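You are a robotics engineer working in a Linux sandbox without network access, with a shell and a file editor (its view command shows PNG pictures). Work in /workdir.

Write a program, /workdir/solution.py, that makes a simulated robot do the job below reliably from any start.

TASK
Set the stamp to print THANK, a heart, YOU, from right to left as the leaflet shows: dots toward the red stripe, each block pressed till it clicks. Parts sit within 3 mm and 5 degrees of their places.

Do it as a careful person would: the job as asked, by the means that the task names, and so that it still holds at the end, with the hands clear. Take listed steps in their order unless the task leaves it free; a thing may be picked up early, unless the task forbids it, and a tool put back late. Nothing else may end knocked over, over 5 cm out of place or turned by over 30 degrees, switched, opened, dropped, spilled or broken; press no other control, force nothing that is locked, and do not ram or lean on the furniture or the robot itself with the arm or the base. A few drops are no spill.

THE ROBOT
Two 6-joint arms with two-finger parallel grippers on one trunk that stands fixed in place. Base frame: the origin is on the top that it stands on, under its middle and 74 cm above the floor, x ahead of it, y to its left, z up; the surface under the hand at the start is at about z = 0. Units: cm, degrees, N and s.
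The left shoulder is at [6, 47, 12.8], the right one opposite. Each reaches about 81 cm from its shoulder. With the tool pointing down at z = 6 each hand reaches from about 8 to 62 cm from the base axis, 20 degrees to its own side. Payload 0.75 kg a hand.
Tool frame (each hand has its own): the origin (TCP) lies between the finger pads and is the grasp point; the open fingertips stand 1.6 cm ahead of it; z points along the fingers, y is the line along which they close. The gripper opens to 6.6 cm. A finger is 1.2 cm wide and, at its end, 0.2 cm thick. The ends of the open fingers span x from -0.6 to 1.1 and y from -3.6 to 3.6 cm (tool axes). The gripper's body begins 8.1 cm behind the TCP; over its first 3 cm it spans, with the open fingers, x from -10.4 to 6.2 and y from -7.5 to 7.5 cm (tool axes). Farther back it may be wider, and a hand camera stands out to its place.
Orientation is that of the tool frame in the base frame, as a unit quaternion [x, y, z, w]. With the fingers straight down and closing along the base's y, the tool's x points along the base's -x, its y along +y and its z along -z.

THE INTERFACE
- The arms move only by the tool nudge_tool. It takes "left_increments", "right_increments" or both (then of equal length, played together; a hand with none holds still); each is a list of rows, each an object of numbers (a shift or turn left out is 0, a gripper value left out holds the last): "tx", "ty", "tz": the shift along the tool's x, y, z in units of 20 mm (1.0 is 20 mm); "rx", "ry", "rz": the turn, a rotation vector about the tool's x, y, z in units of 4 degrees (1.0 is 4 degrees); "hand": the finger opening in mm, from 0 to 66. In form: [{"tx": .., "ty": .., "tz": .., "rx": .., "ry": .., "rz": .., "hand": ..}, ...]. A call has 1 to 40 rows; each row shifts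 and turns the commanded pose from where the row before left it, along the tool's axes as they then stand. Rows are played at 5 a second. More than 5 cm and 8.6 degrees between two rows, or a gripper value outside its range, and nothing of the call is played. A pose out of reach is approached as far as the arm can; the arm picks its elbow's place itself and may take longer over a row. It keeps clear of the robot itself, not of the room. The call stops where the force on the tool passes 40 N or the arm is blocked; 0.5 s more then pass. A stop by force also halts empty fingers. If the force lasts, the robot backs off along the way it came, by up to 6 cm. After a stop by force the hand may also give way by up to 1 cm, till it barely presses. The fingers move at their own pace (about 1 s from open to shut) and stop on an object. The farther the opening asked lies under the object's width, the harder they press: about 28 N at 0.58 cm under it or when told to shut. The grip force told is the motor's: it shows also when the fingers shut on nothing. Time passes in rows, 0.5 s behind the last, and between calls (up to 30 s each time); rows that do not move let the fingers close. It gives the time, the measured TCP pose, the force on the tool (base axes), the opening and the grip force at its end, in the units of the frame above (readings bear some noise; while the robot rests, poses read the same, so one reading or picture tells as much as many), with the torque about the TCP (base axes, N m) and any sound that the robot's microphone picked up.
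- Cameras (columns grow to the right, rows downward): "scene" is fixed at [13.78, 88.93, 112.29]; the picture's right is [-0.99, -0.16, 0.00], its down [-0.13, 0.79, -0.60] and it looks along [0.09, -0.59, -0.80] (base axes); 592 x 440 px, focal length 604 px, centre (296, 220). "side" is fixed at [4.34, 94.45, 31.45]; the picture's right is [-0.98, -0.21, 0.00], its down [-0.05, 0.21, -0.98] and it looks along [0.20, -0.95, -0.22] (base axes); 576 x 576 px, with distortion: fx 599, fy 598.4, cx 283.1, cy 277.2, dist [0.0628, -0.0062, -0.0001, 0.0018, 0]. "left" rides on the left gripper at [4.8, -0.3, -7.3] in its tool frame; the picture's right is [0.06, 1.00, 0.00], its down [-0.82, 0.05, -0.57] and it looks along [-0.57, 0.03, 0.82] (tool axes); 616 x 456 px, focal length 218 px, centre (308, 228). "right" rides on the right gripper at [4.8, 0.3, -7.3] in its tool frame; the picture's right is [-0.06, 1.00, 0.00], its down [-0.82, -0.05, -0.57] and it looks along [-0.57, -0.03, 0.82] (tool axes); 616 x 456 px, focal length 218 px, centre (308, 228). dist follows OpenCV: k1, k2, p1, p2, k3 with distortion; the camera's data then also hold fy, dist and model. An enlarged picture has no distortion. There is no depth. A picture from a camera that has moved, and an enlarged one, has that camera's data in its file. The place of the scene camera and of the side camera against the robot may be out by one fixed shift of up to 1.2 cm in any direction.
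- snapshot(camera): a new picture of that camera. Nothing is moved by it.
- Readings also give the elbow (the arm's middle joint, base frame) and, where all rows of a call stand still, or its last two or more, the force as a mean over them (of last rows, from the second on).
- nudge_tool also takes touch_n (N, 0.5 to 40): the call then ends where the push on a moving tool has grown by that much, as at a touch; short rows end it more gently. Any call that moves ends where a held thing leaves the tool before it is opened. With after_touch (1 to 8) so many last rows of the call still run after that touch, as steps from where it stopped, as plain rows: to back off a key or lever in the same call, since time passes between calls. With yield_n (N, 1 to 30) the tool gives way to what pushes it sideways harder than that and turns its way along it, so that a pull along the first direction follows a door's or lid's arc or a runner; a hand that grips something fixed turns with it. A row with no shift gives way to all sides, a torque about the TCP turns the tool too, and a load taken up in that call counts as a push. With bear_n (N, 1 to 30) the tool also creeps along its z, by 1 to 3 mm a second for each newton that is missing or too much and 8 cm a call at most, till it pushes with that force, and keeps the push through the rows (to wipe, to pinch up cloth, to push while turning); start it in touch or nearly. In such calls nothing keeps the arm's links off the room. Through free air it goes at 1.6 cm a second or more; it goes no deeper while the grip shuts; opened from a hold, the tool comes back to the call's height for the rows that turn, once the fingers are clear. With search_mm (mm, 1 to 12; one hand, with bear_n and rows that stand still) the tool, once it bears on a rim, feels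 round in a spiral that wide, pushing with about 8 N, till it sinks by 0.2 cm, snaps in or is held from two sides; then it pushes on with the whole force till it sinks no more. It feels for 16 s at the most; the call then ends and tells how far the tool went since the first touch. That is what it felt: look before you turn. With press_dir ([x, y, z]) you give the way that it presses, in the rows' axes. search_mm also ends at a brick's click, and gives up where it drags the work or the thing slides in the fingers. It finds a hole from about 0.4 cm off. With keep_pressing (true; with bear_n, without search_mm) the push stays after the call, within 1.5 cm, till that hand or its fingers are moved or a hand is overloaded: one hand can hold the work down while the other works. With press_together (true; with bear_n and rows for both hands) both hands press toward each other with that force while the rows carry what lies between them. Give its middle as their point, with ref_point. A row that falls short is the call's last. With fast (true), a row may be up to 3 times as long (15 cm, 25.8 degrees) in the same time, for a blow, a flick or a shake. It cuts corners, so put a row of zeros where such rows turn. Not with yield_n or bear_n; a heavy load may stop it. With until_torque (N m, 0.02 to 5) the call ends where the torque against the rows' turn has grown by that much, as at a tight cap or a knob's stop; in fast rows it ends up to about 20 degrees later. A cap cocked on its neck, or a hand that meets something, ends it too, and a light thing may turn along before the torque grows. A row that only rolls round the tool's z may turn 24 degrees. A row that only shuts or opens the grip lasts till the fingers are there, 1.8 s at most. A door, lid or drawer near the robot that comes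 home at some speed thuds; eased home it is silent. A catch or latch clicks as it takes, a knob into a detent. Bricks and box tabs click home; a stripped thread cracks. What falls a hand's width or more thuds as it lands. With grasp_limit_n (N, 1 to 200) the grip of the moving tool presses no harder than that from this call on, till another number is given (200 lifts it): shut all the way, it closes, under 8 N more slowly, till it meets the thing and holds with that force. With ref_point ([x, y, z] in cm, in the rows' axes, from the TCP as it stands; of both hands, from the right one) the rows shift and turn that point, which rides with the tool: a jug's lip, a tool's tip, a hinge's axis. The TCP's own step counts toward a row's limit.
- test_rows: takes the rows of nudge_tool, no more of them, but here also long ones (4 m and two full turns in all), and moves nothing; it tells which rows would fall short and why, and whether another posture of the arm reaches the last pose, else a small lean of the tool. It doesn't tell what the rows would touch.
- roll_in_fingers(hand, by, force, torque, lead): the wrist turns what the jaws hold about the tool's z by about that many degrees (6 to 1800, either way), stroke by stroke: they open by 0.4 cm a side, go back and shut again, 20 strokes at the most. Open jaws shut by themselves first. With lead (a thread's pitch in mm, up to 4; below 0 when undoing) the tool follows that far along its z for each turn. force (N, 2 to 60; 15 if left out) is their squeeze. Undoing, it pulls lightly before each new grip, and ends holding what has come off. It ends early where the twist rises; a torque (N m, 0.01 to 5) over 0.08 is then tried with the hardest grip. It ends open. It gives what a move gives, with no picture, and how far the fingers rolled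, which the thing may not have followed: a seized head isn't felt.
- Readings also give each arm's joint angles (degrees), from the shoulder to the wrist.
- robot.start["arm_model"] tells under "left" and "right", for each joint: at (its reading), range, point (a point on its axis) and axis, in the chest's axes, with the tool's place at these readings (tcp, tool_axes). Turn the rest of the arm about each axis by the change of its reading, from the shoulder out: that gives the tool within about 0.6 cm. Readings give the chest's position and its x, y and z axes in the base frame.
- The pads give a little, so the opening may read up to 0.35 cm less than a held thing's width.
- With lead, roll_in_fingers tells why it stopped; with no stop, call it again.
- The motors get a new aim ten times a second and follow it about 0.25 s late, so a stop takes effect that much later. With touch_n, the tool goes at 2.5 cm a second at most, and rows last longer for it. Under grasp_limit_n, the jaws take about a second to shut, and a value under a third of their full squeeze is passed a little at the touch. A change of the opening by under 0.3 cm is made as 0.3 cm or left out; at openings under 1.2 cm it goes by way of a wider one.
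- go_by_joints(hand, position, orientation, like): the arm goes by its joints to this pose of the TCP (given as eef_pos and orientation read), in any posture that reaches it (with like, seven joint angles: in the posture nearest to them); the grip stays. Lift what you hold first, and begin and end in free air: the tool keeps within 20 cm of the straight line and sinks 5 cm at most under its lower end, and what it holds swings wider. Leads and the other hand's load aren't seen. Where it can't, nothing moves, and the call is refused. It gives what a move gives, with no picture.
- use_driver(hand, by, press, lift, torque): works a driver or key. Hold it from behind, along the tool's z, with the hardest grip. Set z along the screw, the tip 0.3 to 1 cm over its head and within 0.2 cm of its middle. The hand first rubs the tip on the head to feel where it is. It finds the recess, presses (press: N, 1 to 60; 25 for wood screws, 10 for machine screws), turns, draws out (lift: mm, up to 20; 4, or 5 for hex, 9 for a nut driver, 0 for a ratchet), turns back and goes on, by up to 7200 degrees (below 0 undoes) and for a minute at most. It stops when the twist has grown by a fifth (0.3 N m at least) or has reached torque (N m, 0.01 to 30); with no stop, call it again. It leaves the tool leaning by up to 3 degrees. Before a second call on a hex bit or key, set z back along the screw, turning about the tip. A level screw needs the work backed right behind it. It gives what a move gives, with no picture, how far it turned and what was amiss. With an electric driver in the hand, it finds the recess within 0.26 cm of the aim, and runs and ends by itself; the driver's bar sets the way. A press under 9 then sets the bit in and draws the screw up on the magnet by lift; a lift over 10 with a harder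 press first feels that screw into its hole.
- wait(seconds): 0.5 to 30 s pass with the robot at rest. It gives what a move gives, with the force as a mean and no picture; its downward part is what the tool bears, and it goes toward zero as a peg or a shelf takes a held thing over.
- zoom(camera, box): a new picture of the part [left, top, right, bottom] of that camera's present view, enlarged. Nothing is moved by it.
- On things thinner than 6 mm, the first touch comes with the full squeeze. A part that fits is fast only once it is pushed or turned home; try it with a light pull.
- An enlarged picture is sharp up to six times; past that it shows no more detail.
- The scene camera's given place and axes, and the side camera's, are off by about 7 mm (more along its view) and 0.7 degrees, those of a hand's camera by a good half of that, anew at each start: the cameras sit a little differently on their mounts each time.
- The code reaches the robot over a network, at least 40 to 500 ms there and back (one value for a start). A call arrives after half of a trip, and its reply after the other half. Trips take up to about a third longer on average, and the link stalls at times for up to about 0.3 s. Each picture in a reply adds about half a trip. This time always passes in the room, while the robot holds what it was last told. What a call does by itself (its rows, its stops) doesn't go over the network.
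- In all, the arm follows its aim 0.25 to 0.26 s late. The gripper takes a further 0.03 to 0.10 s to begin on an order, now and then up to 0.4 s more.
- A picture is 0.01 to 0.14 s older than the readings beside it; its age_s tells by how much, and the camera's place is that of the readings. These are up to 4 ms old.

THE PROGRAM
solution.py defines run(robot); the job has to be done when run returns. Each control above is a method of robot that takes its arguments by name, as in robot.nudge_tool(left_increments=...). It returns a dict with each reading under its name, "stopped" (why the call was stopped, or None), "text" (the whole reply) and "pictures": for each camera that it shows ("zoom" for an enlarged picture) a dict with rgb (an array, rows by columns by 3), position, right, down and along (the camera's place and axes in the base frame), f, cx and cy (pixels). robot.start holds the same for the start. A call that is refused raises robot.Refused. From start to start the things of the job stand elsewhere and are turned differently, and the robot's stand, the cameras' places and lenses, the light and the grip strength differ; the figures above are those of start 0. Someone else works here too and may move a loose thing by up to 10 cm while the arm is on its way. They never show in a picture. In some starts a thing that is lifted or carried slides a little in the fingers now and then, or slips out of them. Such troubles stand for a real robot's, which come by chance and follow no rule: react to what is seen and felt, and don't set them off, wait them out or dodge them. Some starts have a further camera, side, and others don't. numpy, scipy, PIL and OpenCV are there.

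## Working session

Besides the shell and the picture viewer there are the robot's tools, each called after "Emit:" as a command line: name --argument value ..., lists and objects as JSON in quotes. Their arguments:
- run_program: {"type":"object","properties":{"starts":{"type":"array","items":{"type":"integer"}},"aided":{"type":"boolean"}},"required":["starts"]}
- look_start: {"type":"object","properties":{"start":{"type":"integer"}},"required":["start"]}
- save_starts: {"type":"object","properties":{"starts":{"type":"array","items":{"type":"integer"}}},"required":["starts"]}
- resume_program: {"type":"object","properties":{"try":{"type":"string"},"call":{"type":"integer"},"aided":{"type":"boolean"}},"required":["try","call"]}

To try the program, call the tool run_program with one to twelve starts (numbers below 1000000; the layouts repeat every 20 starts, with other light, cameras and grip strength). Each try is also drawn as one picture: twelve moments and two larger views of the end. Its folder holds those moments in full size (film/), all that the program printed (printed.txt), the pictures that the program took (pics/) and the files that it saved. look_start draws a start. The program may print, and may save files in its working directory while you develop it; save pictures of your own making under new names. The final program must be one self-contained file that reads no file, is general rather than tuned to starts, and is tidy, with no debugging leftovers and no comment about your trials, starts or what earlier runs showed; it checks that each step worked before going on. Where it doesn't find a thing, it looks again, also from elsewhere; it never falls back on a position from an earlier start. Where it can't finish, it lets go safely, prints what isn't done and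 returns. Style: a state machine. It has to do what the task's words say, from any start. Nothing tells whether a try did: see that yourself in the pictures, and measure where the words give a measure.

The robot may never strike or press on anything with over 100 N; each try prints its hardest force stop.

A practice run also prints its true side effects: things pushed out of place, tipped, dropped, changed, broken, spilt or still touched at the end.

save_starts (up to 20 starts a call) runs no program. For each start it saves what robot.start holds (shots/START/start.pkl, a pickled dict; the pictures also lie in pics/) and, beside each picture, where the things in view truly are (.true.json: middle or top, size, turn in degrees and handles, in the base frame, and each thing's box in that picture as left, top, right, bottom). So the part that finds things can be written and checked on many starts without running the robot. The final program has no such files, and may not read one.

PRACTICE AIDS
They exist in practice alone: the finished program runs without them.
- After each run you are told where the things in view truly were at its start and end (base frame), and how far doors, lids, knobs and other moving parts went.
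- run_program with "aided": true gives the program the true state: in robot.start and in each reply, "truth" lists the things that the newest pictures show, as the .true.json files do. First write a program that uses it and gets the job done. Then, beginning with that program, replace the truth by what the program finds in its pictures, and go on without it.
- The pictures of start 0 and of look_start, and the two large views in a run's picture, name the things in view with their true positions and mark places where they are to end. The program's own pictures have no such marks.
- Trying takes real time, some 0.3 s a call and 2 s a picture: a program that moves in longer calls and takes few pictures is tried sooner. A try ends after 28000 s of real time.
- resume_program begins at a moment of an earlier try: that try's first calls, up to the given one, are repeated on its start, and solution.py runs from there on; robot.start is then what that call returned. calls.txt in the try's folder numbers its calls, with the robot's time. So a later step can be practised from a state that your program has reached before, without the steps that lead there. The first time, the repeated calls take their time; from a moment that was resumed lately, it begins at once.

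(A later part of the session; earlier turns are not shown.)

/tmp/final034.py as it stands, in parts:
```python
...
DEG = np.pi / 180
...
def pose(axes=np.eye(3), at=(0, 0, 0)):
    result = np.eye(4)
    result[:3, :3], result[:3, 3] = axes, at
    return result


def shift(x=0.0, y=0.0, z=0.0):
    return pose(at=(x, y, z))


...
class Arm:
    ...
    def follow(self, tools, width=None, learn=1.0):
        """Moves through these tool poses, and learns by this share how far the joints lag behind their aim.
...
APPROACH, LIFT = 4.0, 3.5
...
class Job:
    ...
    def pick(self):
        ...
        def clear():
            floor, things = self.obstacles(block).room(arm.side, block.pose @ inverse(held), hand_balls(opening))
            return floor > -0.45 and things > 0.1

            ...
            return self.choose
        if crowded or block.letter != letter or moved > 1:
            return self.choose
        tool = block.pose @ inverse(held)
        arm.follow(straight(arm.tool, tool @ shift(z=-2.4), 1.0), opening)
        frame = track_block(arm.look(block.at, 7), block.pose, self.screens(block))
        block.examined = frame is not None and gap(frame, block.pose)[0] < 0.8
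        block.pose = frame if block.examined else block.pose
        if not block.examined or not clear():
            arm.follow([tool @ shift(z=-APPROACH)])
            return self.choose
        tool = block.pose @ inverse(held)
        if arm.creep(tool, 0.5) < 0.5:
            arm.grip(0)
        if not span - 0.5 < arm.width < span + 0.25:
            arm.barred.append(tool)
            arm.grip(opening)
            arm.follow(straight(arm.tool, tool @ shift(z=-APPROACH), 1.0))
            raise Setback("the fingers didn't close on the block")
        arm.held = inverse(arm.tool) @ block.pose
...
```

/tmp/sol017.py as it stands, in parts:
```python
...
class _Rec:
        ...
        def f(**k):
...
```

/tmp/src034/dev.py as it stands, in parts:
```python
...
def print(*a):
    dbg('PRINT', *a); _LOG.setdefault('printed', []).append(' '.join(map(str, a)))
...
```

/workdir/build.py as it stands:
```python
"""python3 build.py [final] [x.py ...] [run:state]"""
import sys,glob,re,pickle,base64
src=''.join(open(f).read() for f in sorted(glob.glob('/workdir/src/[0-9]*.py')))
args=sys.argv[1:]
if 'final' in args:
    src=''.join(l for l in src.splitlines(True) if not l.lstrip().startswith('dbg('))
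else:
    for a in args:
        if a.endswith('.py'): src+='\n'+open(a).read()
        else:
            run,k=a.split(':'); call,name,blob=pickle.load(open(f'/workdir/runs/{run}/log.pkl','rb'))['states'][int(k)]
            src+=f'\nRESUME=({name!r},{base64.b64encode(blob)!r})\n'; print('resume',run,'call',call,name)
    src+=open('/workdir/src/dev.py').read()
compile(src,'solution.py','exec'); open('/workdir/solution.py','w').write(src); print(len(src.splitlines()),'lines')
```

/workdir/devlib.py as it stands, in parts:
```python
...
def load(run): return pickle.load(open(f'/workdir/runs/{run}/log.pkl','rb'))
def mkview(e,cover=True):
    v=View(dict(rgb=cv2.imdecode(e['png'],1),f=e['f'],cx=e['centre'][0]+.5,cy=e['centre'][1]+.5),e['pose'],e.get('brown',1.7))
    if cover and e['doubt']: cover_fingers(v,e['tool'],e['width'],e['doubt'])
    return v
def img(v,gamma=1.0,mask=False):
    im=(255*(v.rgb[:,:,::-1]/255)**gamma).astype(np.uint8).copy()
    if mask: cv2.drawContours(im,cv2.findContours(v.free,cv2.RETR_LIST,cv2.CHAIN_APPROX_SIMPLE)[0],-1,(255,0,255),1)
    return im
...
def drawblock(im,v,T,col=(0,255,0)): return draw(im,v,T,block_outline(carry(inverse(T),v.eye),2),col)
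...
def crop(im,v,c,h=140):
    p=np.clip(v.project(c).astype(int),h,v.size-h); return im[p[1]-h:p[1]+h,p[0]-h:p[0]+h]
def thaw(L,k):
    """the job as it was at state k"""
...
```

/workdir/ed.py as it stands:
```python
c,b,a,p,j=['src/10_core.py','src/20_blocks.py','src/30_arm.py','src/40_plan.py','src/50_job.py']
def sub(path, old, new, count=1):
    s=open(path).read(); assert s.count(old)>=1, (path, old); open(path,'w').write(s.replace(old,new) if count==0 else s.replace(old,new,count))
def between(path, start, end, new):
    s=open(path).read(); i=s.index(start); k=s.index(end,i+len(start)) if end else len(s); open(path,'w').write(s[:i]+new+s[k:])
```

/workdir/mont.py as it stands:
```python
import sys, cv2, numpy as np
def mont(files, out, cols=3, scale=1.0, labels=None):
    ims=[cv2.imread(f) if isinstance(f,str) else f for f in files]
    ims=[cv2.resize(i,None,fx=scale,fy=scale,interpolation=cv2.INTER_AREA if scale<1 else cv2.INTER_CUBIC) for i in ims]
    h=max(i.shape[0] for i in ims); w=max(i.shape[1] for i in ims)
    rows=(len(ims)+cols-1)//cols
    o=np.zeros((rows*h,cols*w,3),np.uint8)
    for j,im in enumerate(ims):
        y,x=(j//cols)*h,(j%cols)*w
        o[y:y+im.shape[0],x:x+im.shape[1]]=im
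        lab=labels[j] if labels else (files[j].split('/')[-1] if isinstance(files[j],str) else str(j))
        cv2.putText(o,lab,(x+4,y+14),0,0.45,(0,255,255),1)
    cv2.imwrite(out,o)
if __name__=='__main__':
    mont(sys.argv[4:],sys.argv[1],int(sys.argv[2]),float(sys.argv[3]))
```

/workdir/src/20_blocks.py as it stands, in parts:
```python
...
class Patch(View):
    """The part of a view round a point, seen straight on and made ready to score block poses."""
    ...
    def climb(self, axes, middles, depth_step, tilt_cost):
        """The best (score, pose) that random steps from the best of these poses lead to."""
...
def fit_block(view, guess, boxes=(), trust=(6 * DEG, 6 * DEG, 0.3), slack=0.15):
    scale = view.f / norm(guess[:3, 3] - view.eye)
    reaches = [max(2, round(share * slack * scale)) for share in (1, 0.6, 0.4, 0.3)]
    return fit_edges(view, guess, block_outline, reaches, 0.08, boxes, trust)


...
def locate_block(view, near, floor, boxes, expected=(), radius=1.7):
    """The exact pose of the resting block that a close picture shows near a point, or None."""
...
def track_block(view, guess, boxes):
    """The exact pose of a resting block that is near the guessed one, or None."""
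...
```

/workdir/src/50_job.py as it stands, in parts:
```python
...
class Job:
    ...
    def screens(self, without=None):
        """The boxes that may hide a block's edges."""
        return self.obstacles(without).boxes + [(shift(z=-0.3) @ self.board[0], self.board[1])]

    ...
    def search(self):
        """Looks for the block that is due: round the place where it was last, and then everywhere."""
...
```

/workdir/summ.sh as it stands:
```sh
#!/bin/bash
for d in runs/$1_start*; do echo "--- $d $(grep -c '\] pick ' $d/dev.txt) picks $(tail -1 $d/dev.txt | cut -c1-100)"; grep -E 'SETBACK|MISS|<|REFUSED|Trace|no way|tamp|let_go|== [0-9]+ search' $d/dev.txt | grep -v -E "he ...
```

```bash
cd /workdir && for f in runs/0{18,20,24}_*/dev.txt; do grep -H -B12 "fingers didn't close" $f | grep -E "pick |near|at \[|SETBACK|approach" | cut -c6-190; done | cut -c1-200 | head -50; echo; grep -B4 -A1 ' near None' runs/0{18,20,24}_*/dev.txt | grep -v '==' | cut -c6-170 | head -60
```

```text
018_start74/dev.txt-[702 1020s]   < nudge_tool None ["right hand out of reach, approached as far as the arm can: row 1 (row 1: the arm would meet the robot's body; short by 0.6 cm and 0
018_start74/dev.txt-[703 1020s]   < nudge_tool None ["right hand out of reach, approached as far as the arm can: row 1 (row 1: the arm would meet the robot's body; short by 0.8 cm and 1
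018_start74/dev.txt-[704 1021s]   < nudge_tool None ["right hand out of reach, approached as far as the arm can: row 1 (row 1: the arm would meet the robot's body; short by 1.1 cm and 2
018_start74/dev.txt-[705 1022s]   < nudge_tool None ["right hand out of reach, approached as far as the arm can: row 1 (row 1: the arm would meet the robot's body; short by 1.5 cm and 3
018_start74/dev.txt-[706 1023s]   < nudge_tool None ["right hand out of reach, approached as far as the arm can: row 1 (row 1: the arm would meet the robot's body; short by 1.4 cm and 3
018_start74/dev.txt-[706 1023s]    at [-0.15  0.45 -2.06] gripped 4.37
018_start74/dev.txt:[708 1025s] SETBACK pick the fingers didn't close on the block
018_start77/dev.txt-[768 1070s]    near (array([ 0.01,  0.03, -0.01]), 0)
018_start77/dev.txt-[772 1074s]   < nudge_tool None ["right hand out of reach, approached as far as the arm can: row 1 (row 1: the arm would meet the robot's body; short by 0.5 cm and 0
018_start77/dev.txt-[773 1075s]   < nudge_tool None ["right hand out of reach, approached as far as the arm can: row 1 (row 1: the arm would meet the robot's body; short by 0.8 cm and 0
018_start77/dev.txt-[774 1076s]   < nudge_tool None ["right hand out of reach, approached as far as the arm can: row 1 (row 1: the arm would meet the robot's body; short by 0.5 cm and 0
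018_start77/dev.txt-[774 1076s]    at [ 0.15  0.04 -1.03] gripped 4.38
018_start77/dev.txt:[776 1078s] SETBACK pick the fingers didn't close on the block
018_start82/dev.txt-[647 992s] pick Y left lean 0 2.4 4.4 2.42 goal None
018_start82/dev.txt-[655 1006s]    near (array([-0.06,  0.08, -0.02]), 0)
018_start82/dev.txt-[660 1013s]    at [-0.03 -0.01 -0.6 ] gripped 4.42
018_start82/dev.txt:[662 1015s] SETBACK pick the fingers didn't close on the block
020_start85/dev.txt-[354 527s] pick A right lean 0 2.4 4.4 3.04 goal None
020_start85/dev.txt-[360 541s]    approach True False 0.08 0.3 True
020_start85/dev.txt-[362 542s]    near (array([-0.01, -0.03,  0.  ]), 0)
020_start85/dev.txt-[367 547s]    at [-0.02 -0.02 -0.55] gripped 4.39
020_start85/dev.txt:[369 550s] SETBACK pick the fingers didn't close on the block
020_start94/dev.txt-[688 1124s] pick Y right lean 38 2.4 4.4 2.97 goal [22.66 -2.95  2.2 ]
020_start94/dev.txt-[694 1134s]    approach True False 0.14 0.43 True
020_start94/dev.txt-[695 1138s]   < nudge_tool None ["right hand out of reach, approached as far as the arm can: row 3 (row 3: the arm would meet the robot's body; short by 0.6 cm and 1
020_start94/dev.txt-[696 1138s]    near (array([-0.01, -0.03, -0.02]), 0)
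020_start94/dev.txt-[699 1142s]   < nudge_tool None ["right hand out of reach, approached as far as the arm can: row 1 (row 1: the arm would meet the robot's body; short by 0.5 cm and 0
020_start94/dev.txt-[699 1142s]    at [-0.2  -0.01 -1.98] gripped 4.4
020_start94/dev.txt:[701 1145s] SETBACK pick the fingers didn't close on the block
024_start113/dev.txt-[754 1054s] pick Y left lean 0 2.4 4.4 2.44 goal None
024_start113/dev.txt-[760 1069s]    approach True False 0.42 0.28 True
024_start113/dev.txt-[762 1072s]    near (array([ 0.  , -0.01, -0.  ]), 0)
024_start113/dev.txt-[768 1078s]    at [ 0.09  0.13 -0.51] gripped 4.39
024_start113/dev.txt:[770 1081s] SETBACK pick the fingers didn't close on the block
024_start117/dev.txt-[819 1189s]    approach True False 0.09 0.66 True
024_start117/dev.txt-[820 1191s]   < nudge_tool None ["right hand out of reach, approached as far as the arm can: row 1 (row 1: the arm would meet the robot's body; short by 0.8 cm and 
024_start117/dev.txt-[821 1191s]    near (array([-0.  ,  0.01, -0.01]), 0)
024_start117/dev.txt-[828 1198s]   < nudge_tool None ["right hand out of reach, approached as far as the arm can: row 1 (row 1: the arm would meet the robot's body; short by 0.6 cm and 
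024_start117/dev.txt-[828 1198s]    at [ 0.12  0.05 -1.08] gripped 4.37
024_start117/dev.txt:[830 1200s] SETBACK pick the fingers didn't close on the block

018_start83/dev.txt-[400 617s] SET A
018_start83/dev.txt-[400 617s] pick N left lean 38 2.4 4.4 1.2 goal [26.06  1.05  2.2 ]
018_start83/dev.txt-[405 631s]    view 107 N [5.16 7.76 0.96] [ 0.96  0.27 -0.  ] tilt 0 N
018_start83/dev.txt:[408 634s]    near None

020_start84/dev.txt-[748 1093s] pick None right lean 30 2.4 4.4 1.91 goal [26.37 -2.52  1.7 ]
020_start84/dev.txt-[751 1103s]    view 185 None [  8.34 -31.65   0.91] [ 0.98  0.17 -0.  ] tilt 0 None
020_start84/dev.txt-[752 1103s]    approach True False 0.12 0.36 True
020_start84/dev.txt:[754 1106s]    near None

020_start84/dev.txt-[849 1283s] pick None right lean 30 2.4 4.4 1.91 goal [28.37 -2.5   1.7 ]
020_start84/dev.txt-[852 1294s]    view 218 None [  8.38 -31.67   0.9 ] [ 0.99  0.16 -0.  ] tilt 0 None
020_start84/dev.txt-[853 1294s]    approach True False 0.12 0.18 True
020_start84/dev.txt:[855 1297s]    near None

020_start85/dev.txt-[504 724s] pick K left lean 38 2.4 4.4 2.8 goal [22.6  13.53  2.2 ]
020_start85/dev.txt-[509 735s]    view 126 K [15.13 28.09  1.1 ] [ 0.14  0.99 -0.  ] tilt 0 K
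020_start85/dev.txt-[510 735s]    approach True False 0.62 0.47 True
020_start85/dev.txt:[512 737s]    near None

020_start85/dev.txt-[517 742s] pick K left lean 38 2.4 4.4 2.74 goal [36.66  3.61  2.2 ]
020_start85/dev.txt-[520 746s]    view 130 K [15.14 28.06  1.1 ] [ 0.14  0.99 -0.  ] tilt 0 K
020_start85/dev.txt-[521 746s]    approach True False 0.56 0.06 True
020_start85/dev.txt:[523 749s]    near None

020_start85/dev.txt-[527 753s] pick K left lean 38 2.4 4.4 2.73 goal [22.6  13.53  2.2 ]
020_start85/dev.txt-[530 757s]    view 134 K [15.12 28.07  1.11] [ 0.14  0.99 -0.  ] tilt 0 K
020_start85/dev.txt-[531 757s]    approach True False 0.57 0.15 True
020_start85/dev.txt:[533 759s]    near None

020_start85/dev.txt-[537 764s] pick K left lean 38 2.4 4.4 2.69 goal [22.6  13.53  2.2 ]
020_start85/dev.txt-[540 768s]    view 138 K [15.13 28.1   1.09] [ 0.14  0.99 -0.  ] tilt 0 K
020_start85/dev.txt-[541 768s]    approach True False 0.53 0.31 True
020_start85/dev.txt:[543 770s]    near None

020_start85/dev.txt-[547 774s] pick K left lean 38 2.4 4.4 2.77 goal [22.6  13.53  2.2 ]
020_start85/dev.txt-[550 778s]    view 142 K [15.11 28.    1.07] [ 0.14  0.99 -0.  ] tilt 0 K
020_start85/dev.txt-[551 778s]    approach True False 0.52 0.11 True
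020_start85/dev.txt:[553 781s]    near None

024_start116/dev.txt-[743 1209s] pick Y left lean 0 2.4 4.4 2.41 goal None
024_start116/dev.txt-[748 1224s]    view 184 Y [ 22.09 -10.06   2.58] [-0.  0.  1.] tilt 0 None
024_start116/dev.txt-[749 1224s]    approach True False 0.98 0.0 True
024_start116/dev.txt:[751 1226s]    near None
```

```bash
cd /workdir && cat > t57.py <<'E'
from devlib import *
import re
ims=[]
for run in ('018_start83','020_start84','020_start85','024_start116'):
    L=load(run); lines=open(f'runs/{run}/dev.txt').read().split('\n')
    for k,l in enumerate(lines):
        if ' near None' not in l: continue
        call=int(l[1:].split()[0]); e=[e for e in L['views'] if e['call']==call][-1]; job=thaw(L,e['state'])
        m=[re.search(r'view (\d+) \S+ \[([^\]]*)\]',x) for x in lines[k-4:k]]; m=[x for x in m if x][-1]
        boxes=job.screens(job.block); va=mkview(L['views'][int(m[1])])
        g=locate_block(va,job.block.at,job.floor,boxes,[job.block.pose]); v=mkview(e)
        rng=np.random.default_rng(0)
        axes = Rotation.from_rotvec(rng.normal(size=(3000, 3)) * 7 * DEG).as_matrix() @ g[:3, :3]
        score, frame = Patch(v, g[:3, 3], 9).climb(axes, g[:3, 3] + rng.normal(size=(3000, 3)) * 0.3, 0.12, 0.0)
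        fits = [fit_block(v, s, boxes, slack=0.12) for s in (g, frame, pose(g[:3, :3], frame[:3, 3]))]
        r=track_block(v,g,boxes)
        print(run,e['n'],g[:3,3],'score %.2f'%score,[(round(f.share,2),f.count) for f in fits],None if r is None else r[:3,3])
        row=[]
        for vv,T in ((va,g),(v,fits[0].pose)):
            im=img(vv,.8); drawblock(im,vv,T); row.append(cv2.resize(crop(im,vv,T[:3,3],170),(200,200),interpolation=cv2.INTER_AREA))
        ims.append(np.vstack(row))
cv2.imwrite('/tmp/m.png',np.hstack(ims))
E
python3 t57.py
```

```text
018_start83 109 [5.13 7.74 0.89] score 0.53 [(np.float64(0.61), 107), (np.float64(0.67), 118), (np.float64(0.65), 115)] [5.16 7.75 0.97]
020_start84 187 [  8.36 -31.65   0.92] score 0.46 [(np.float64(0.67), 107), (np.float64(0.45), 79), (np.float64(0.38), 66)] [  8.51 -31.64   0.95]
020_start84 220 [  8.39 -31.66   0.92] score 0.46 [(np.float64(0.6), 95), (np.float64(0.4), 70), (np.float64(0.38), 67)] [  8.48 -31.63   0.95]
020_start85 128 [15.1  27.41  0.69] score 0.57 [(np.float64(0.75), 132), (np.float64(0.58), 102), (np.float64(0.61), 108)] [15.13 27.51  0.83]
020_start85 132 [15.14 28.07  1.1 ] score 0.55 [(np.float64(0.54), 95), (np.float64(0.56), 98), (np.float64(0.56), 98)] [15.15 27.52  0.81]
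020_start85 136 [15.09 27.44  0.72] score 0.56 [(np.float64(0.66), 117), (np.float64(0.56), 99), (np.float64(0.55), 97)] [15.13 27.55  0.85]
020_start85 140 [15.1  27.45  0.71] score 0.57 [(np.float64(0.71), 125), (np.float64(0.57), 100), (np.float64(0.58), 102)] [15.14 27.5   0.8 ]
020_start85 144 [15.11 28.01  1.08] score 0.55 [(np.float64(0.52), 91), (np.float64(0.57), 100), (np.float64(0.57), 100)] None
024_start116 186 [ 22.09 -10.06   2.58] score 0.34 [(np.float64(0.38), 67), (np.float64(0.57), 100), (np.float64(0.58), 94)] None
```

View /tmp/m.png

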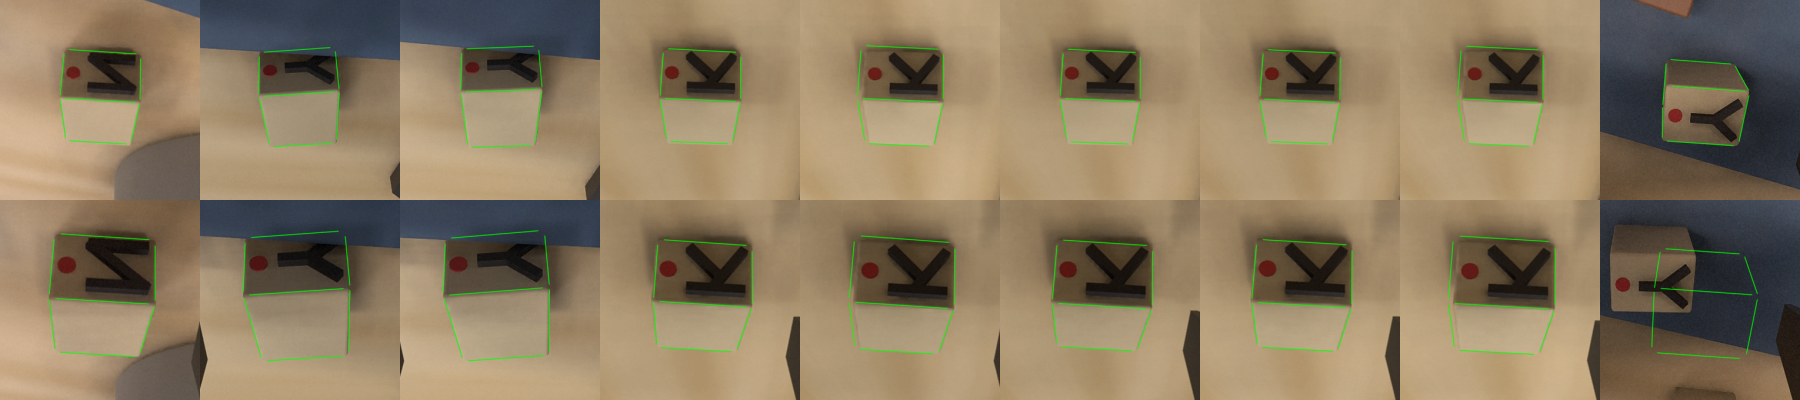

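```bash
cd /workdir && python3 - <<'E'
from ed import *
sub(j,'''        if not block.examined or not clear():
            arm.follow([tool @ shift(z=-APPROACH)])
''','''        if not block.examined or not clear():
            arm.barred.append(tool)
            arm.follow([tool @ shift(z=-APPROACH)])
''')
E
python3 build.py final && python3 lint.py; python3 build.py
```

```text
1982 lines
unused in block_outline {'_reach'}
unused def run
attrs never read set()
0 long lines
False False False
2086 lines
```

Emit:
run_program --starts '[184,185,181,170,171,172,173,174,175,176,177,178]'

```text
start 184: the program ran to its end; ended at 1428 s after 1035 calls; force stops 0; side effects: none; picture: runs/037_start184/film.png
truly, at the start (base frame, cm): letter a block middle [29.9, 31.0, 1.7], turned -163.0 degrees; heart type block middle [24.6, 15.6, 1.7], turned -111.0 degrees; letter k block middle [15.5, 32.8, 1.7], turned 94.0 degrees; letter n block middle [15.0, 15.3, 2.3], turned -90.0 degrees; letter h block middle [22.5, -19.3, 2.3], turned -90.0 degrees; letter o block middle [22.5, -24.5, 2.3], turned -90.0 degrees; letter t block middle [27.3, -27.1, 1.7], turned 92.0 degrees; letter u block middle [7.9, -13.0, 0.9], turned 137.0 degrees; letter y block middle [8.3, -31.5, 0.9], turned -107.0 degrees; letter e block middle [22.5, 20.5, 2.3], turned -90.0 degrees; blue project board middle [26.5, -2.0, 0.4], turned -90.0 degrees; stamp leaflet middle [57.8, 2.8, 13.3], turned -89.0 degrees; letter l block middle [15.0, 20.5, 2.3], turned -90.0 degrees; brown type holder middle [18.0, -2.0, 1.9], turned -90.0 degrees; letter v block middle [15.0, -24.5, 2.3], turned -90.0 degrees
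truly, at the end (base frame, cm): letter a block middle [18.0, -6.0, 3.5], turned -90.0 degrees; heart type block middle [18.0, 0.6, 3.5], turned -90.0 degrees; letter k block middle [18.0, -1.6, 3.5], turned -90.0 degrees; letter n block middle [18.0, -3.8, 3.5], turned -90.0 degrees; letter h block middle [18.0, -8.2, 3.5], turned -90.0 degrees; letter o block middle [18.0, 5.0, 3.5], turned -90.0 degrees; letter t block middle [18.0, -10.4, 3.5], turned -90.0 degrees; letter u block middle [17.9, 7.2, 3.5], turned -90.0 degrees; letter y block middle [18.0, 2.8, 3.5], turned -90.0 degrees; letter e block middle [22.5, 20.5, 2.3], turned -90.0 degrees; letter v block middle [15.0, -24.5, 2.3], turned -90.0 degrees; letter l block middle [15.0, 20.5, 2.3], turned -90.0 degrees
real 1720 cpu 229 views 249 All nine blocks are set and have clicked.

start 185: the program ran to its end; ended at 1568 s after 999 calls; force stops 0; side effects: none; picture: runs/037_start185/film.png
truly, at the start (base frame, cm): letter a block middle [32.5, 25.7, 2.3], turned -90.0 degrees; heart type block middle [32.5, 15.3, 2.3], turned -90.0 degrees; letter k block middle [15.3, 27.6, 0.9], turned -93.0 degrees; letter n block middle [17.4, 6.3, 0.9], turned 87.0 degrees; letter h block middle [37.5, -16.1, 1.7], turned -168.0 degrees; letter o block middle [35.5, -23.5, 1.7], turned 120.0 degrees; letter t block middle [32.3, -35.2, 1.7], turned -71.0 degrees; letter u block middle [28.0, -20.2, 1.7], turned 68.0 degrees; letter y block middle [27.5, -28.3, 1.7], turned 164.0 degrees; letter v block middle [25.0, -24.5, 2.3], turned -90.0 degrees; brown type holder middle [28.0, -2.0, 1.9], turned -90.0 degrees; blue project board middle [36.5, -2.0, 0.4], turned -90.0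 degrees; letter l block middle [25.0, 20.5, 2.3], turned -90.0 degrees; letter e block middle [32.5, 20.5, 2.3], turned -90.0 degrees; stamp leaflet middle [66.4, -2.7, 13.3], turned -86.0 degrees
truly, at the end (base frame, cm): letter a block middle [28.2, -6.5, 3.5], turned -90.0 degrees; heart type block middle [28.2, 0.1, 3.5], turned -90.0 degrees; letter k block middle [28.2, -2.1, 3.5], turned -90.0 degrees; letter n block middle [28.2, -4.3, 3.5], turned -90.0 degrees; letter h block middle [28.2, -8.7, 3.5], turned -90.0 degrees; letter o block middle [28.2, 4.5, 3.5], turned -90.0 degrees; letter t block middle [28.2, -10.9, 3.5], turned -90.0 degrees; letter u block middle [28.2, 6.7, 3.5], turned -90.0 degrees; letter y block middle [28.2, 2.3, 3.5], turned -90.0 degrees; letter v block middle [25.0, -24.5, 2.3], turned -90.0 degrees; letter e block middle [32.5, 20.5, 2.3], turned -90.0 degrees; letter l block middle [25.0, 20.5, 2.3], turned -90.0 degrees
real 1852 cpu 274 views 240 All nine blocks are set and have clicked.

start 181: the program ran to its end; ended at 1515 s after 1059 calls; force stops 0; side effects: none; picture: runs/037_start181/film.png
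truly, at the start (base frame, cm): letter a block middle [22.5, 30.7, 2.3], turned -90.0 degrees; heart type block middle [22.5, 20.3, 2.3], turned -90.0 degrees; letter k block middle [5.1, 31.3, 0.9], turned -156.0 degrees; letter n block middle [8.0, 20.1, 0.9], turned -158.0 degrees; letter h block middle [25.3, -9.6, 1.7], turned 43.0 degrees; letter o block middle [24.7, -21.2, 1.7], turned -179.0 degrees; letter t block middle [22.8, -30.2, 1.7], turned 115.0 degrees; letter u block middle [6.9, -11.3, 0.9], turned -175.0 degrees; letter y block middle [9.4, -23.2, 1.5], turned 180.0 degrees; letter e block middle [22.5, 25.5, 2.3], turned -90.0 degrees; blue project board middle [26.5, 3.0, 0.4], turned -90.0 degrees; brown type holder middle [18.0, 3.0, 1.9], turned -90.0 degrees; letter v block middle [15.0, -19.5, 2.3], turned -90.0 degrees; letter l block middle [15.0, 25.5, 2.3], turned -90.0 degrees; stamp leaflet middle [55.8, -1.0, 13.3], turned -93.0 degrees
truly, at the end (base frame, cm): letter a block middle [18.2, -1.4, 3.5], turned -90.0 degrees; heart type block middle [18.2, 5.2, 3.5], turned -90.0 degrees; letter k block middle [18.2, 3.0, 3.5], turned -90.0 degrees; letter n block middle [18.2, 0.8, 3.5], turned -90.0 degrees; letter h block middle [18.2, -3.6, 3.5], turned -90.0 degrees; letter o block middle [18.2, 9.6, 3.5], turned -90.0 degrees; letter t block middle [18.2, -5.8, 3.5], turned -90.0 degrees; letter u block middle [18.2, 11.8, 3.5], turned -90.0 degrees; letter y block middle [18.2, 7.4, 3.5], turned -90.0 degrees; letter e block middle [22.5, 25.5, 2.3], turned -90.0 degrees; letter l block middle [15.0, 25.5, 2.3], turned -90.0 degrees; letter v block middle [15.0, -19.5, 2.3], turned -90.0 degrees
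real 1850 cpu 281 views 259 All nine blocks are set and have clicked.

start 170: the program ran to its end; ended at 1316 s after 981 calls; force stops 0; side effects: none; picture: runs/037_start170/film.png
truly, at the start (base frame, cm): letter a block middle [41.7, 33.5, 1.7], turned 138.0 degrees; heart type block middle [36.6, 21.2, 1.7], turned 82.0 degrees; letter k block middle [25.5, 41.0, 0.9], turned -71.0 degrees; letter n block middle [28.4, 19.1, 1.7], turned 29.0 degrees; letter h block middle [35.0, -12.9, 1.7], turned -147.0 degrees; letter o block middle [32.1, -22.1, 1.7], turned -162.0 degrees; letter t block middle [37.7, -24.6, 1.7], turned 36.0 degrees; letter u block middle [15.8, -14.7, 0.9], turned -86.0 degrees; letter y block middle [20.2, -24.8, 1.7], turned -180.0 degrees; letter v block middle [25.0, -19.5, 2.3], turned -90.0 degrees; letter e block middle [32.5, 25.5, 2.3], turned -90.0 degrees; letter l block middle [25.0, 25.5, 2.3], turned -90.0 degrees; brown type holder middle [28.0, 3.0, 1.9], turned -90.0 degrees; blue project board middle [36.5, 3.0, 0.4], turned -90.0 degrees; stamp leaflet middle [65.2, 6.1, 13.3], turned -92.0 degrees
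truly, at the end (base frame, cm): letter a block middle [28.1, -1.5, 3.5], turned -90.0 degrees; heart type block middle [28.1, 5.1, 3.5], turned -90.0 degrees; letter k block middle [28.1, 2.9, 3.5], turned -90.0 degrees; letter n block middle [28.1, 0.7, 3.5], turned -90.0 degrees; letter h block middle [28.1, -3.7, 3.5], turned -90.0 degrees; letter o block middle [28.1, 9.5, 3.5], turned -90.0 degrees; letter t block middle [28.1, -5.9, 3.5], turned -90.0 degrees; letter u block middle [28.1, 11.7, 3.5], turned -90.0 degrees; letter y block middle [28.1, 7.3, 3.5], turned -90.0 degrees; letter e block middle [32.5, 25.5, 2.3], turned -90.0 degrees; letter l block middle [25.0, 25.5, 2.3], turned -90.0 degrees; letter v block middle [25.0, -19.5, 2.3], turned -90.0 degrees
real 1617 cpu 215 views 233 All nine blocks are set and have clicked.

start 171: the program ran to its end; ended at 1379 s after 988 calls; force stops 0; side effects: none; picture: runs/037_start171/film.png
truly, at the start (base frame, cm): letter a block middle [35.3, 29.6, 1.7], turned -73.0 degrees; heart type block middle [35.5, 17.2, 1.7], turned 68.0 degrees; letter k block middle [20.3, 30.1, 1.7], turned 167.0 degrees; letter n block middle [20.5, 14.9, 1.7], turned -168.0 degrees; letter h block middle [34.2, -12.3, 1.7], turned -102.0 degrees; letter o block middle [32.5, -19.5, 2.3], turned -90.0 degrees; letter t block middle [32.5, -24.7, 2.3], turned -90.0 degrees; letter u block middle [18.2, -7.2, 0.9], turned -120.0 degrees; letter y block middle [21.5, -25.2, 1.7], turned 112.0 degrees; letter v block middle [25.0, -19.5, 2.3], turned -90.0 degrees; brown type holder middle [28.0, 3.0, 1.9], turned -90.0 degrees; blue project board middle [36.5, 3.0, 0.4], turned -90.0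 degrees; letter e block middle [32.5, 25.5, 2.3], turned -90.0 degrees; letter l block middle [25.0, 25.5, 2.3], turned -90.0 degrees; stamp leaflet middle [66.9, 0.1, 13.3], turned -86.0 degrees
truly, at the end (base frame, cm): letter a block middle [28.3, -1.3, 3.5], turned -90.0 degrees; heart type block middle [28.2, 5.3, 3.5], turned -90.0 degrees; letter k block middle [28.2, 3.1, 3.5], turned -90.0 degrees; letter n block middle [28.2, 0.9, 3.5], turned -90.0 degrees; letter h block middle [28.3, -3.5, 3.5], turned -90.0 degrees; letter o block middle [28.2, 9.7, 3.5], turned -90.0 degrees; letter t block middle [28.3, -5.7, 3.5], turned -90.0 degrees; letter u block middle [28.2, 11.9, 3.5], turned -90.0 degrees; letter y block middle [28.2, 7.5, 3.5], turned -90.0 degrees; letter e block middle [32.5, 25.5, 2.3], turned -90.0 degrees; letter l block middle [25.0, 25.5, 2.3], turned -90.0 degrees; letter v block middle [25.0, -19.5, 2.3], turned -90.0 degrees; brown type holder middle [28.2, 3.1, 1.9], turned -90.0 degrees
real 1654 cpu 212 views 234 All nine blocks are set and have clicked.

start 172: the program ran to its end; ended at 1987 s after 1136 calls; force stops 0; side effects: none; picture: runs/037_start172/film.png
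truly, at the start (base frame, cm): letter a block middle [27.5, 25.7, 2.3], turned -90.0 degrees; heart type block middle [32.1, 7.8, 1.7], turned -164.0 degrees; letter k block middle [23.1, 29.0, 1.7], turned 148.0 degrees; letter n block middle [15.4, 8.8, 1.7], turned -176.0 degrees; letter h block middle [32.5, -17.6, 1.7], turned 161.0 degrees; letter o block middle [27.8, -22.1, 1.7], turned 59.0 degrees; letter t block middle [29.7, -28.9, 1.7], turned -79.0 degrees; letter u block middle [13.4, -19.5, 0.9], turned 172.0 degrees; letter y block middle [16.0, -26.9, 1.7], turned 155.0 degrees; blue project board middle [31.5, -2.0, 0.4], turned -90.0 degrees; brown type holder middle [23.0, -2.0, 1.9], turned -90.0 degrees; letter e block middle [27.5, 20.5, 2.3], turned -90.0 degrees; letter v block middle [20.0, -24.5, 2.3], turned -90.0 degrees; letter l block middle [20.0, 20.5, 2.3], turned -90.0 degrees; stamp leaflet middle [61.0, -5.3, 13.3], turned -88.0 degrees
truly, at the end (base frame, cm): letter a block middle [23.3, -6.8, 3.5], turned -90.0 degrees; heart type block middle [23.3, -0.2, 3.5], turned -90.0 degrees; letter k block middle [23.3, -2.4, 3.5], turned -90.0 degrees; letter n block middle [23.3, -4.6, 3.5], turned -90.0 degrees; letter h block middle [23.3, -9.0, 3.5], turned -90.0 degrees; letter o block middle [23.3, 4.2, 3.5], turned -90.0 degrees; letter t block middle [23.3, -11.2, 3.5], turned -90.0 degrees; letter u block middle [23.3, 6.4, 3.5], turned -90.0 degrees; letter y block middle [23.3, 2.0, 3.5], turned -90.0 degrees; letter v block middle [20.0, -24.5, 2.3], turned -90.0 degrees; letter e block middle [27.5, 20.5, 2.3], turned -90.0 degrees; letter l block middle [20.0, 20.5, 2.3], turned -90.0 degrees
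real 1980 cpu 237 views 275 All nine blocks are set and have clicked.

start 173: the program ran to its end; ended at 2040 s after 1071 calls; force stops 0; side effects: none; picture: runs/037_start173/film.png
truly, at the start (base frame, cm): letter a block middle [32.5, 30.7, 2.3], turned -90.0 degrees; heart type block middle [37.0, 14.0, 1.7], turned 143.0 degrees; letter k block middle [20.1, 29.8, 1.7], turned 164.0 degrees; letter n block middle [20.3, 11.2, 1.7], turned -166.0 degrees; letter h block middle [37.5, -14.8, 1.7], turned 1.0 degrees; letter o block middle [33.6, -20.2, 1.7], turned 157.0 degrees; letter t block middle [39.4, -31.4, 1.7], turned 129.0 degrees; letter u block middle [27.7, -12.7, 1.7], turned 41.0 degrees; letter y block middle [24.3, -32.0, 1.7], turned -109.0 degrees; brown type holder middle [28.0, 3.0, 1.9], turned -90.0 degrees; blue project board middle [36.5, 3.0, 0.4], turned -90.0 degrees; letter e block middle [32.5, 25.5, 2.3], turned -90.0 degrees; letter l block middle [25.0, 25.5, 2.3], turned -90.0 degrees; letter v block middle [25.0, -19.5, 2.3], turned -90.0 degrees; stamp leaflet middle [67.5, 1.9, 13.3], turned -91.0 degrees
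truly, at the end (base frame, cm): letter a block middle [28.0, -1.9, 3.5], turned -89.0 degrees; heart type block middle [27.9, 4.7, 3.5], turned -89.0 degrees; letter k block middle [28.0, 2.5, 3.5], turned -89.0 degrees; letter n block middle [28.0, 0.3, 3.5], turned -89.0 degrees; letter h block middle [28.1, -4.1, 3.5], turned -89.0 degrees; letter o block middle [27.9, 9.1, 3.5], turned -89.0 degrees; letter t block middle [28.1, -6.3, 3.5], turned -89.0 degrees; letter u block middle [27.8, 11.3, 3.5], turned -89.0 degrees; letter y block middle [27.9, 6.9, 3.5], turned -89.0 degrees; letter e block middle [32.5, 25.4, 2.3], turned -90.0 degrees; letter l block middle [25.0, 25.4, 2.3], turned -90.0 degrees; letter v block middle [25.0, -19.6, 2.3], turned -90.0 degrees
real 2063 cpu 300 views 259 All nine blocks are set and have clicked.

start 174: the program ran to its end; ended at 1442 s after 1036 calls; force stops 0; side effects: none; picture: runs/037_start174/film.png
truly, at the start (base frame, cm): letter a block middle [32.7, 29.8, 1.7], turned -89.0 degrees; heart type block middle [36.9, 16.7, 1.7], turned 22.0 degrees; letter k block middle [22.6, 26.1, 1.7], turned -173.0 degrees; letter n block middle [28.7, 14.4, 1.7], turned -124.0 degrees; letter h block middle [32.5, -19.3, 2.3], turned -90.0 degrees; letter o block middle [36.0, -22.9, 1.7], turned -116.0 degrees; letter t block middle [32.6, -35.1, 1.7], turned 129.0 degrees; letter u block middle [17.3, -19.3, 0.9], turned 117.0 degrees; letter y block middle [17.7, -30.2, 0.9], turned 69.0 degrees; letter v block middle [25.0, -24.5, 2.3], turned -90.0 degrees; brown type holder middle [28.0, -2.0, 1.9], turned -90.0 degrees; blue project board middle [36.5, -2.0, 0.4], turned -90.0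 degrees; letter e block middle [32.5, 20.5, 2.3], turned -90.0 degrees; letter l block middle [25.0, 20.5, 2.3], turned -90.0 degrees; stamp leaflet middle [66.5, -7.7, 13.3], turned -93.0 degrees
truly, at the end (base frame, cm): letter a block middle [28.2, -6.5, 3.5], turned -90.0 degrees; heart type block middle [28.2, 0.1, 3.5], turned -90.0 degrees; letter k block middle [28.2, -2.1, 3.5], turned -90.0 degrees; letter n block middle [28.2, -4.3, 3.5], turned -90.0 degrees; letter h block middle [28.2, -8.7, 3.5], turned -90.0 degrees; letter o block middle [28.2, 4.5, 3.5], turned -90.0 degrees; letter t block middle [28.2, -10.9, 3.5], turned -90.0 degrees; letter u block middle [28.2, 6.7, 3.5], turned -90.0 degrees; letter y block middle [28.2, 2.3, 3.5], turned -90.0 degrees; letter v block middle [25.0, -24.5, 2.3], turned -90.0 degrees; letter e block middle [32.5, 20.5, 2.3], turned -90.0 degrees; letter l block middle [25.0, 20.5, 2.3], turned -90.0 degrees
real 1701 cpu 214 views 244 All nine blocks are set and have clicked.

start 175: the program ran to its end; ended at 1395 s after 1041 calls; force stops 0; side effects: none; picture: runs/037_start175/film.png
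truly, at the start (base frame, cm): letter a block middle [40.5, 30.1, 1.7], turned -102.0 degrees; heart type block middle [32.5, 20.3, 2.3], turned -90.0 degrees; letter k block middle [24.8, 37.4, 1.7], turned -62.0 degrees; letter n block middle [21.1, 20.6, 1.7], turned 138.0 degrees; letter h block middle [35.6, -10.2, 1.7], turned -97.0 degrees; letter o block middle [36.5, -20.4, 1.7], turned 49.0 degrees; letter t block middle [32.5, -24.7, 2.3], turned -90.0 degrees; letter u block middle [18.8, -16.8, 1.3], turned -174.0 degrees; letter y block middle [18.0, -27.6, 0.9], turned 105.0 degrees; letter e block middle [32.5, 25.5, 2.3], turned -90.0 degrees; letter l block middle [25.0, 25.5, 2.3], turned -90.0 degrees; brown type holder middle [28.0, 3.0, 1.9], turned -90.0 degrees; letter v block middle [25.0, -19.5, 2.3], turned -90.0 degrees; blue project board middle [36.5, 3.0, 0.4], turned -90.0 degrees; stamp leaflet middle [65.3, 11.4, 13.3], turned -91.0 degrees
truly, at the end (base frame, cm): letter a block middle [28.2, -1.5, 3.5], turned -90.0 degrees; heart type block middle [28.2, 5.1, 3.5], turned -90.0 degrees; letter k block middle [28.2, 2.9, 3.5], turned -90.0 degrees; letter n block middle [28.2, 0.7, 3.5], turned -90.0 degrees; letter h block middle [28.2, -3.7, 3.5], turned -90.0 degrees; letter o block middle [28.2, 9.5, 3.5], turned -90.0 degrees; letter t block middle [28.2, -5.9, 3.5], turned -90.0 degrees; letter u block middle [28.1, 11.7, 3.5], turned -90.0 degrees; letter y block middle [28.2, 7.3, 3.5], turned -90.0 degrees; letter e block middle [32.5, 25.5, 2.3], turned -90.0 degrees; letter l block middle [25.0, 25.5, 2.3], turned -90.0 degrees; letter v block middle [25.0, -19.5, 2.3], turned -90.0 degrees
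real 1657 cpu 203 views 247 All nine blocks are set and have clicked.

start 176: the program ran to its end; ended at 1533 s after 1139 calls; force stops 0; side effects: none; picture: runs/037_start176/film.png
truly, at the start (base frame, cm): letter a block middle [42.4, 30.8, 1.7], turned -143.0 degrees; heart type block middle [34.6, 15.2, 1.7], turned -144.0 degrees; letter k block middle [23.5, 35.5, 1.7], turned 94.0 degrees; letter n block middle [19.5, 22.7, 1.6], turned -180.0 degrees; letter h block middle [34.1, -7.2, 1.7], turned -57.0 degrees; letter o block middle [34.5, -21.1, 1.7], turned 137.0 degrees; letter t block middle [34.3, -29.3, 1.7], turned -80.0 degrees; letter u block middle [16.0, -13.9, 0.9], turned 99.0 degrees; letter y block middle [23.0, -26.6, 1.7], turned -128.0 degrees; letter e block middle [32.5, 25.5, 2.3], turned -90.0 degrees; letter v block middle [25.0, -19.5, 2.3], turned -90.0 degrees; letter l block middle [25.0, 25.5, 2.3], turned -90.0 degrees; brown type holder middle [28.0, 3.0, 1.9], turned -90.0 degrees; blue project board middle [36.5, 3.0, 0.4], turned -90.0 degrees; stamp leaflet middle [67.7, 3.8, 13.3], turned -88.0 degrees
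truly, at the end (base frame, cm): letter a block middle [28.2, -1.9, 3.5], turned -90.0 degrees; heart type block middle [28.2, 4.7, 3.5], turned -90.0 degrees; letter k block middle [28.2, 2.5, 3.5], turned -90.0 degrees; letter n block middle [28.2, 0.3, 3.5], turned -90.0 degrees; letter h block middle [28.2, -4.1, 3.5], turned -90.0 degrees; letter o block middle [28.2, 9.1, 3.5], turned -90.0 degrees; letter t block middle [28.2, -6.3, 3.5], turned -90.0 degrees; letter u block middle [28.2, 11.3, 3.5], turned -89.0 degrees; letter y block middle [28.2, 6.9, 3.5], turned -90.0 degrees; letter e block middle [32.5, 25.5, 2.3], turned -90.0 degrees; letter l block middle [25.0, 25.5, 2.3], turned -90.0 degrees; letter v block middle [25.0, -19.5, 2.3], turned -90.0 degrees
real 1785 cpu 232 views 270 All nine blocks are set and have clicked.

start 177: the program ran to its end; ended at 1545 s after 1099 calls; force stops 0; side effects: none; picture: runs/037_start177/film.png
truly, at the start (base frame, cm): letter a block middle [32.1, 27.0, 1.7], turned -57.0 degrees; heart type block middle [37.5, 17.9, 1.7], turned 82.0 degrees; letter k block middle [18.4, 30.5, 1.3], turned 180.0 degrees; letter n block middle [20.3, 11.6, 1.7], turned 158.0 degrees; letter h block middle [36.5, -17.6, 1.7], turned -38.0 degrees; letter o block middle [33.0, -29.3, 1.7], turned -108.0 degrees; letter t block middle [35.1, -33.6, 1.7], turned -94.0 degrees; letter u block middle [28.0, -15.8, 1.7], turned -120.0 degrees; letter y block middle [21.0, -31.8, 1.7], turned 152.0 degrees; brown type holder middle [28.0, -2.0, 1.9], turned -90.0 degrees; blue project board middle [36.5, -2.0, 0.4], turned -90.0 degrees; letter v block middle [25.0, -24.5, 2.3], turned -90.0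 degrees; letter e block middle [32.5, 20.5, 2.3], turned -90.0 degrees; letter l block middle [25.0, 20.5, 2.3], turned -90.0 degrees; stamp leaflet middle [66.4, -0.2, 13.3], turned -92.0 degrees
truly, at the end (base frame, cm): letter a block middle [28.3, -6.5, 3.5], turned -90.0 degrees; heart type block middle [28.2, 0.1, 3.5], turned -90.0 degrees; letter k block middle [28.3, -2.1, 3.5], turned -90.0 degrees; letter n block middle [28.3, -4.3, 3.5], turned -90.0 degrees; letter h block middle [28.3, -8.7, 3.5], turned -90.0 degrees; letter o block middle [28.2, 4.5, 3.5], turned -90.0 degrees; letter t block middle [28.3, -10.9, 3.5], turned -90.0 degrees; letter u block middle [28.2, 6.7, 3.5], turned -90.0 degrees; letter y block middle [28.2, 2.3, 3.5], turned -90.0 degrees; letter v block middle [25.0, -24.5, 2.3], turned -90.0 degrees; letter e block middle [32.5, 20.5, 2.3], turned -90.0 degrees; letter l block middle [25.0, 20.5, 2.3], turned -90.0 degrees
real 1838 cpu 248 views 257 All nine blocks are set and have clicked.

start 178: the program ran to its end; ended at 1651 s after 986 calls; force stops 0; side effects: none; picture: runs/037_start178/film.png
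truly, at the start (base frame, cm): letter a block middle [24.7, 29.6, 1.7], turned -156.0 degrees; heart type block middle [22.5, 20.3, 2.3], turned -90.0 degrees; letter k block middle [12.5, 36.3, 1.7], turned 19.0 degrees; letter n block middle [5.6, 21.4, 0.9], turned -60.0 degrees; letter h block middle [24.1, -15.1, 1.7], turned -50.0 degrees; letter o block middle [22.5, -19.5, 2.3], turned -90.0 degrees; letter t block middle [27.7, -25.6, 1.7], turned -43.0 degrees; letter u block middle [15.5, -11.2, 1.7], turned 92.0 degrees; letter y block middle [8.7, -22.6, 0.9], turned -91.0 degrees; letter e block middle [22.5, 25.5, 2.3], turned -90.0 degrees; blue project board middle [26.5, 3.0, 0.4], turned -90.0 degrees; brown type holder middle [18.0, 3.0, 1.9], turned -90.0 degrees; stamp leaflet middle [56.7, 6.6, 13.3], turned -90.0 degrees; letter l block middle [15.0, 25.5, 2.3], turned -90.0 degrees; letter v block middle [15.0, -19.5, 2.3], turned -90.0 degrees
truly, at the end (base frame, cm): letter a block middle [18.2, -1.8, 3.5], turned -90.0 degrees; heart type block middle [18.2, 4.8, 3.5], turned -90.0 degrees; letter k block middle [18.2, 2.6, 3.5], turned -90.0 degrees; letter n block middle [18.2, 0.4, 3.5], turned -90.0 degrees; letter h block middle [18.2, -4.0, 3.5], turned -90.0 degrees; letter o block middle [18.2, 9.2, 3.5], turned -90.0 degrees; letter t block middle [18.2, -6.2, 3.5], turned -90.0 degrees; letter u block middle [18.2, 11.4, 3.5], turned -90.0 degrees; letter y block middle [18.2, 7.0, 3.5], turned -90.0 degrees; letter e block middle [22.5, 25.5, 2.3], turned -90.0 degrees; letter l block middle [15.0, 25.5, 2.3], turned -90.0 degrees; letter v block middle [15.0, -19.5, 2.3], turned -90.0 degrees
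real 1736 cpu 213 views 237 All nine blocks are set and have clicked.
```

```bash
cd /workdir; python3 build.py final >/dev/null; cp solution.py /tmp/final037.py; rm -rf /tmp/src037; cp -r src /tmp/src037
cat runs/037_*/dev.txt > /tmp/all.txt
grep -c ' approach ' /tmp/all.txt
grep ' approach ' /tmp/all.txt | awk '{print $4,$5,($6>1?"moved":"-"),($7>10?"turned":"-"),$8}' | sort | uniq -c
grep -c ' near ' /tmp/all.txt; grep -c ' near None' /tmp/all.txt; W=110 ./summ.sh 037
```

```text
253
      2 False False - - True
    248 True False - - True
      1 True False - turned False
      1 True False - turned True
      1 True True - - True
248
0
--- runs/037_start170 21 picks [981 1316s] PRINT All nine blocks are set and have clicked.
      1 MISS
--- runs/037_start171 19 picks [988 1378s] PRINT All nine blocks are set and have clicked.
      3 MISS
--- runs/037_start172 24 picks [1136 1986s] PRINT All nine blocks are set and have clicked.
      4 MISS
      1 SETBACK enter the block isn't in the fingers as it should be
      1 no way
--- runs/037_start173 20 picks [1071 2040s] PRINT All nine blocks are set and have clicked.
      1 == search
      3 MISS
--- runs/037_start174 23 picks [1036 1442s] PRINT All nine blocks are set and have clicked.
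      1 == search
      2 MISS
      1 SETBACK pick the fingers didn't close on the block
      1 no way
--- runs/037_start175 21 picks [1041 1395s] PRINT All nine blocks are set and have clicked.
      4 MISS
--- runs/037_start176 23 picks [1139 1533s] PRINT All nine blocks are set and have clicked.
      1 == let_go
      6 MISS
      1 SETBACK enter the block isn't in the fingers as it should be
      1 SETBACK pick the fingers didn't close on the block
--- runs/037_start177 26 picks [1099 1545s] PRINT All nine blocks are set and have clicked.
      3 MISS
      3 no way
--- runs/037_start178 23 picks [986 1650s] PRINT All nine blocks are set and have clicked.
      1 == search
      2 MISS
      2 no way
--- runs/037_start181 30 picks [1059 1515s] PRINT All nine blocks are set and have clicked.
      1 == search
      3 MISS
      8 no way
--- runs/037_start184 21 picks [1035 1428s] PRINT All nine blocks are set and have clicked.
      1 == search
      3 MISS
      1 SETBACK pick the fingers didn't close on the block
      2 no way
--- runs/037_start185 19 picks [999 1568s] PRINT All nine blocks are set and have clicked.
      1 == search
      2 MISS
```

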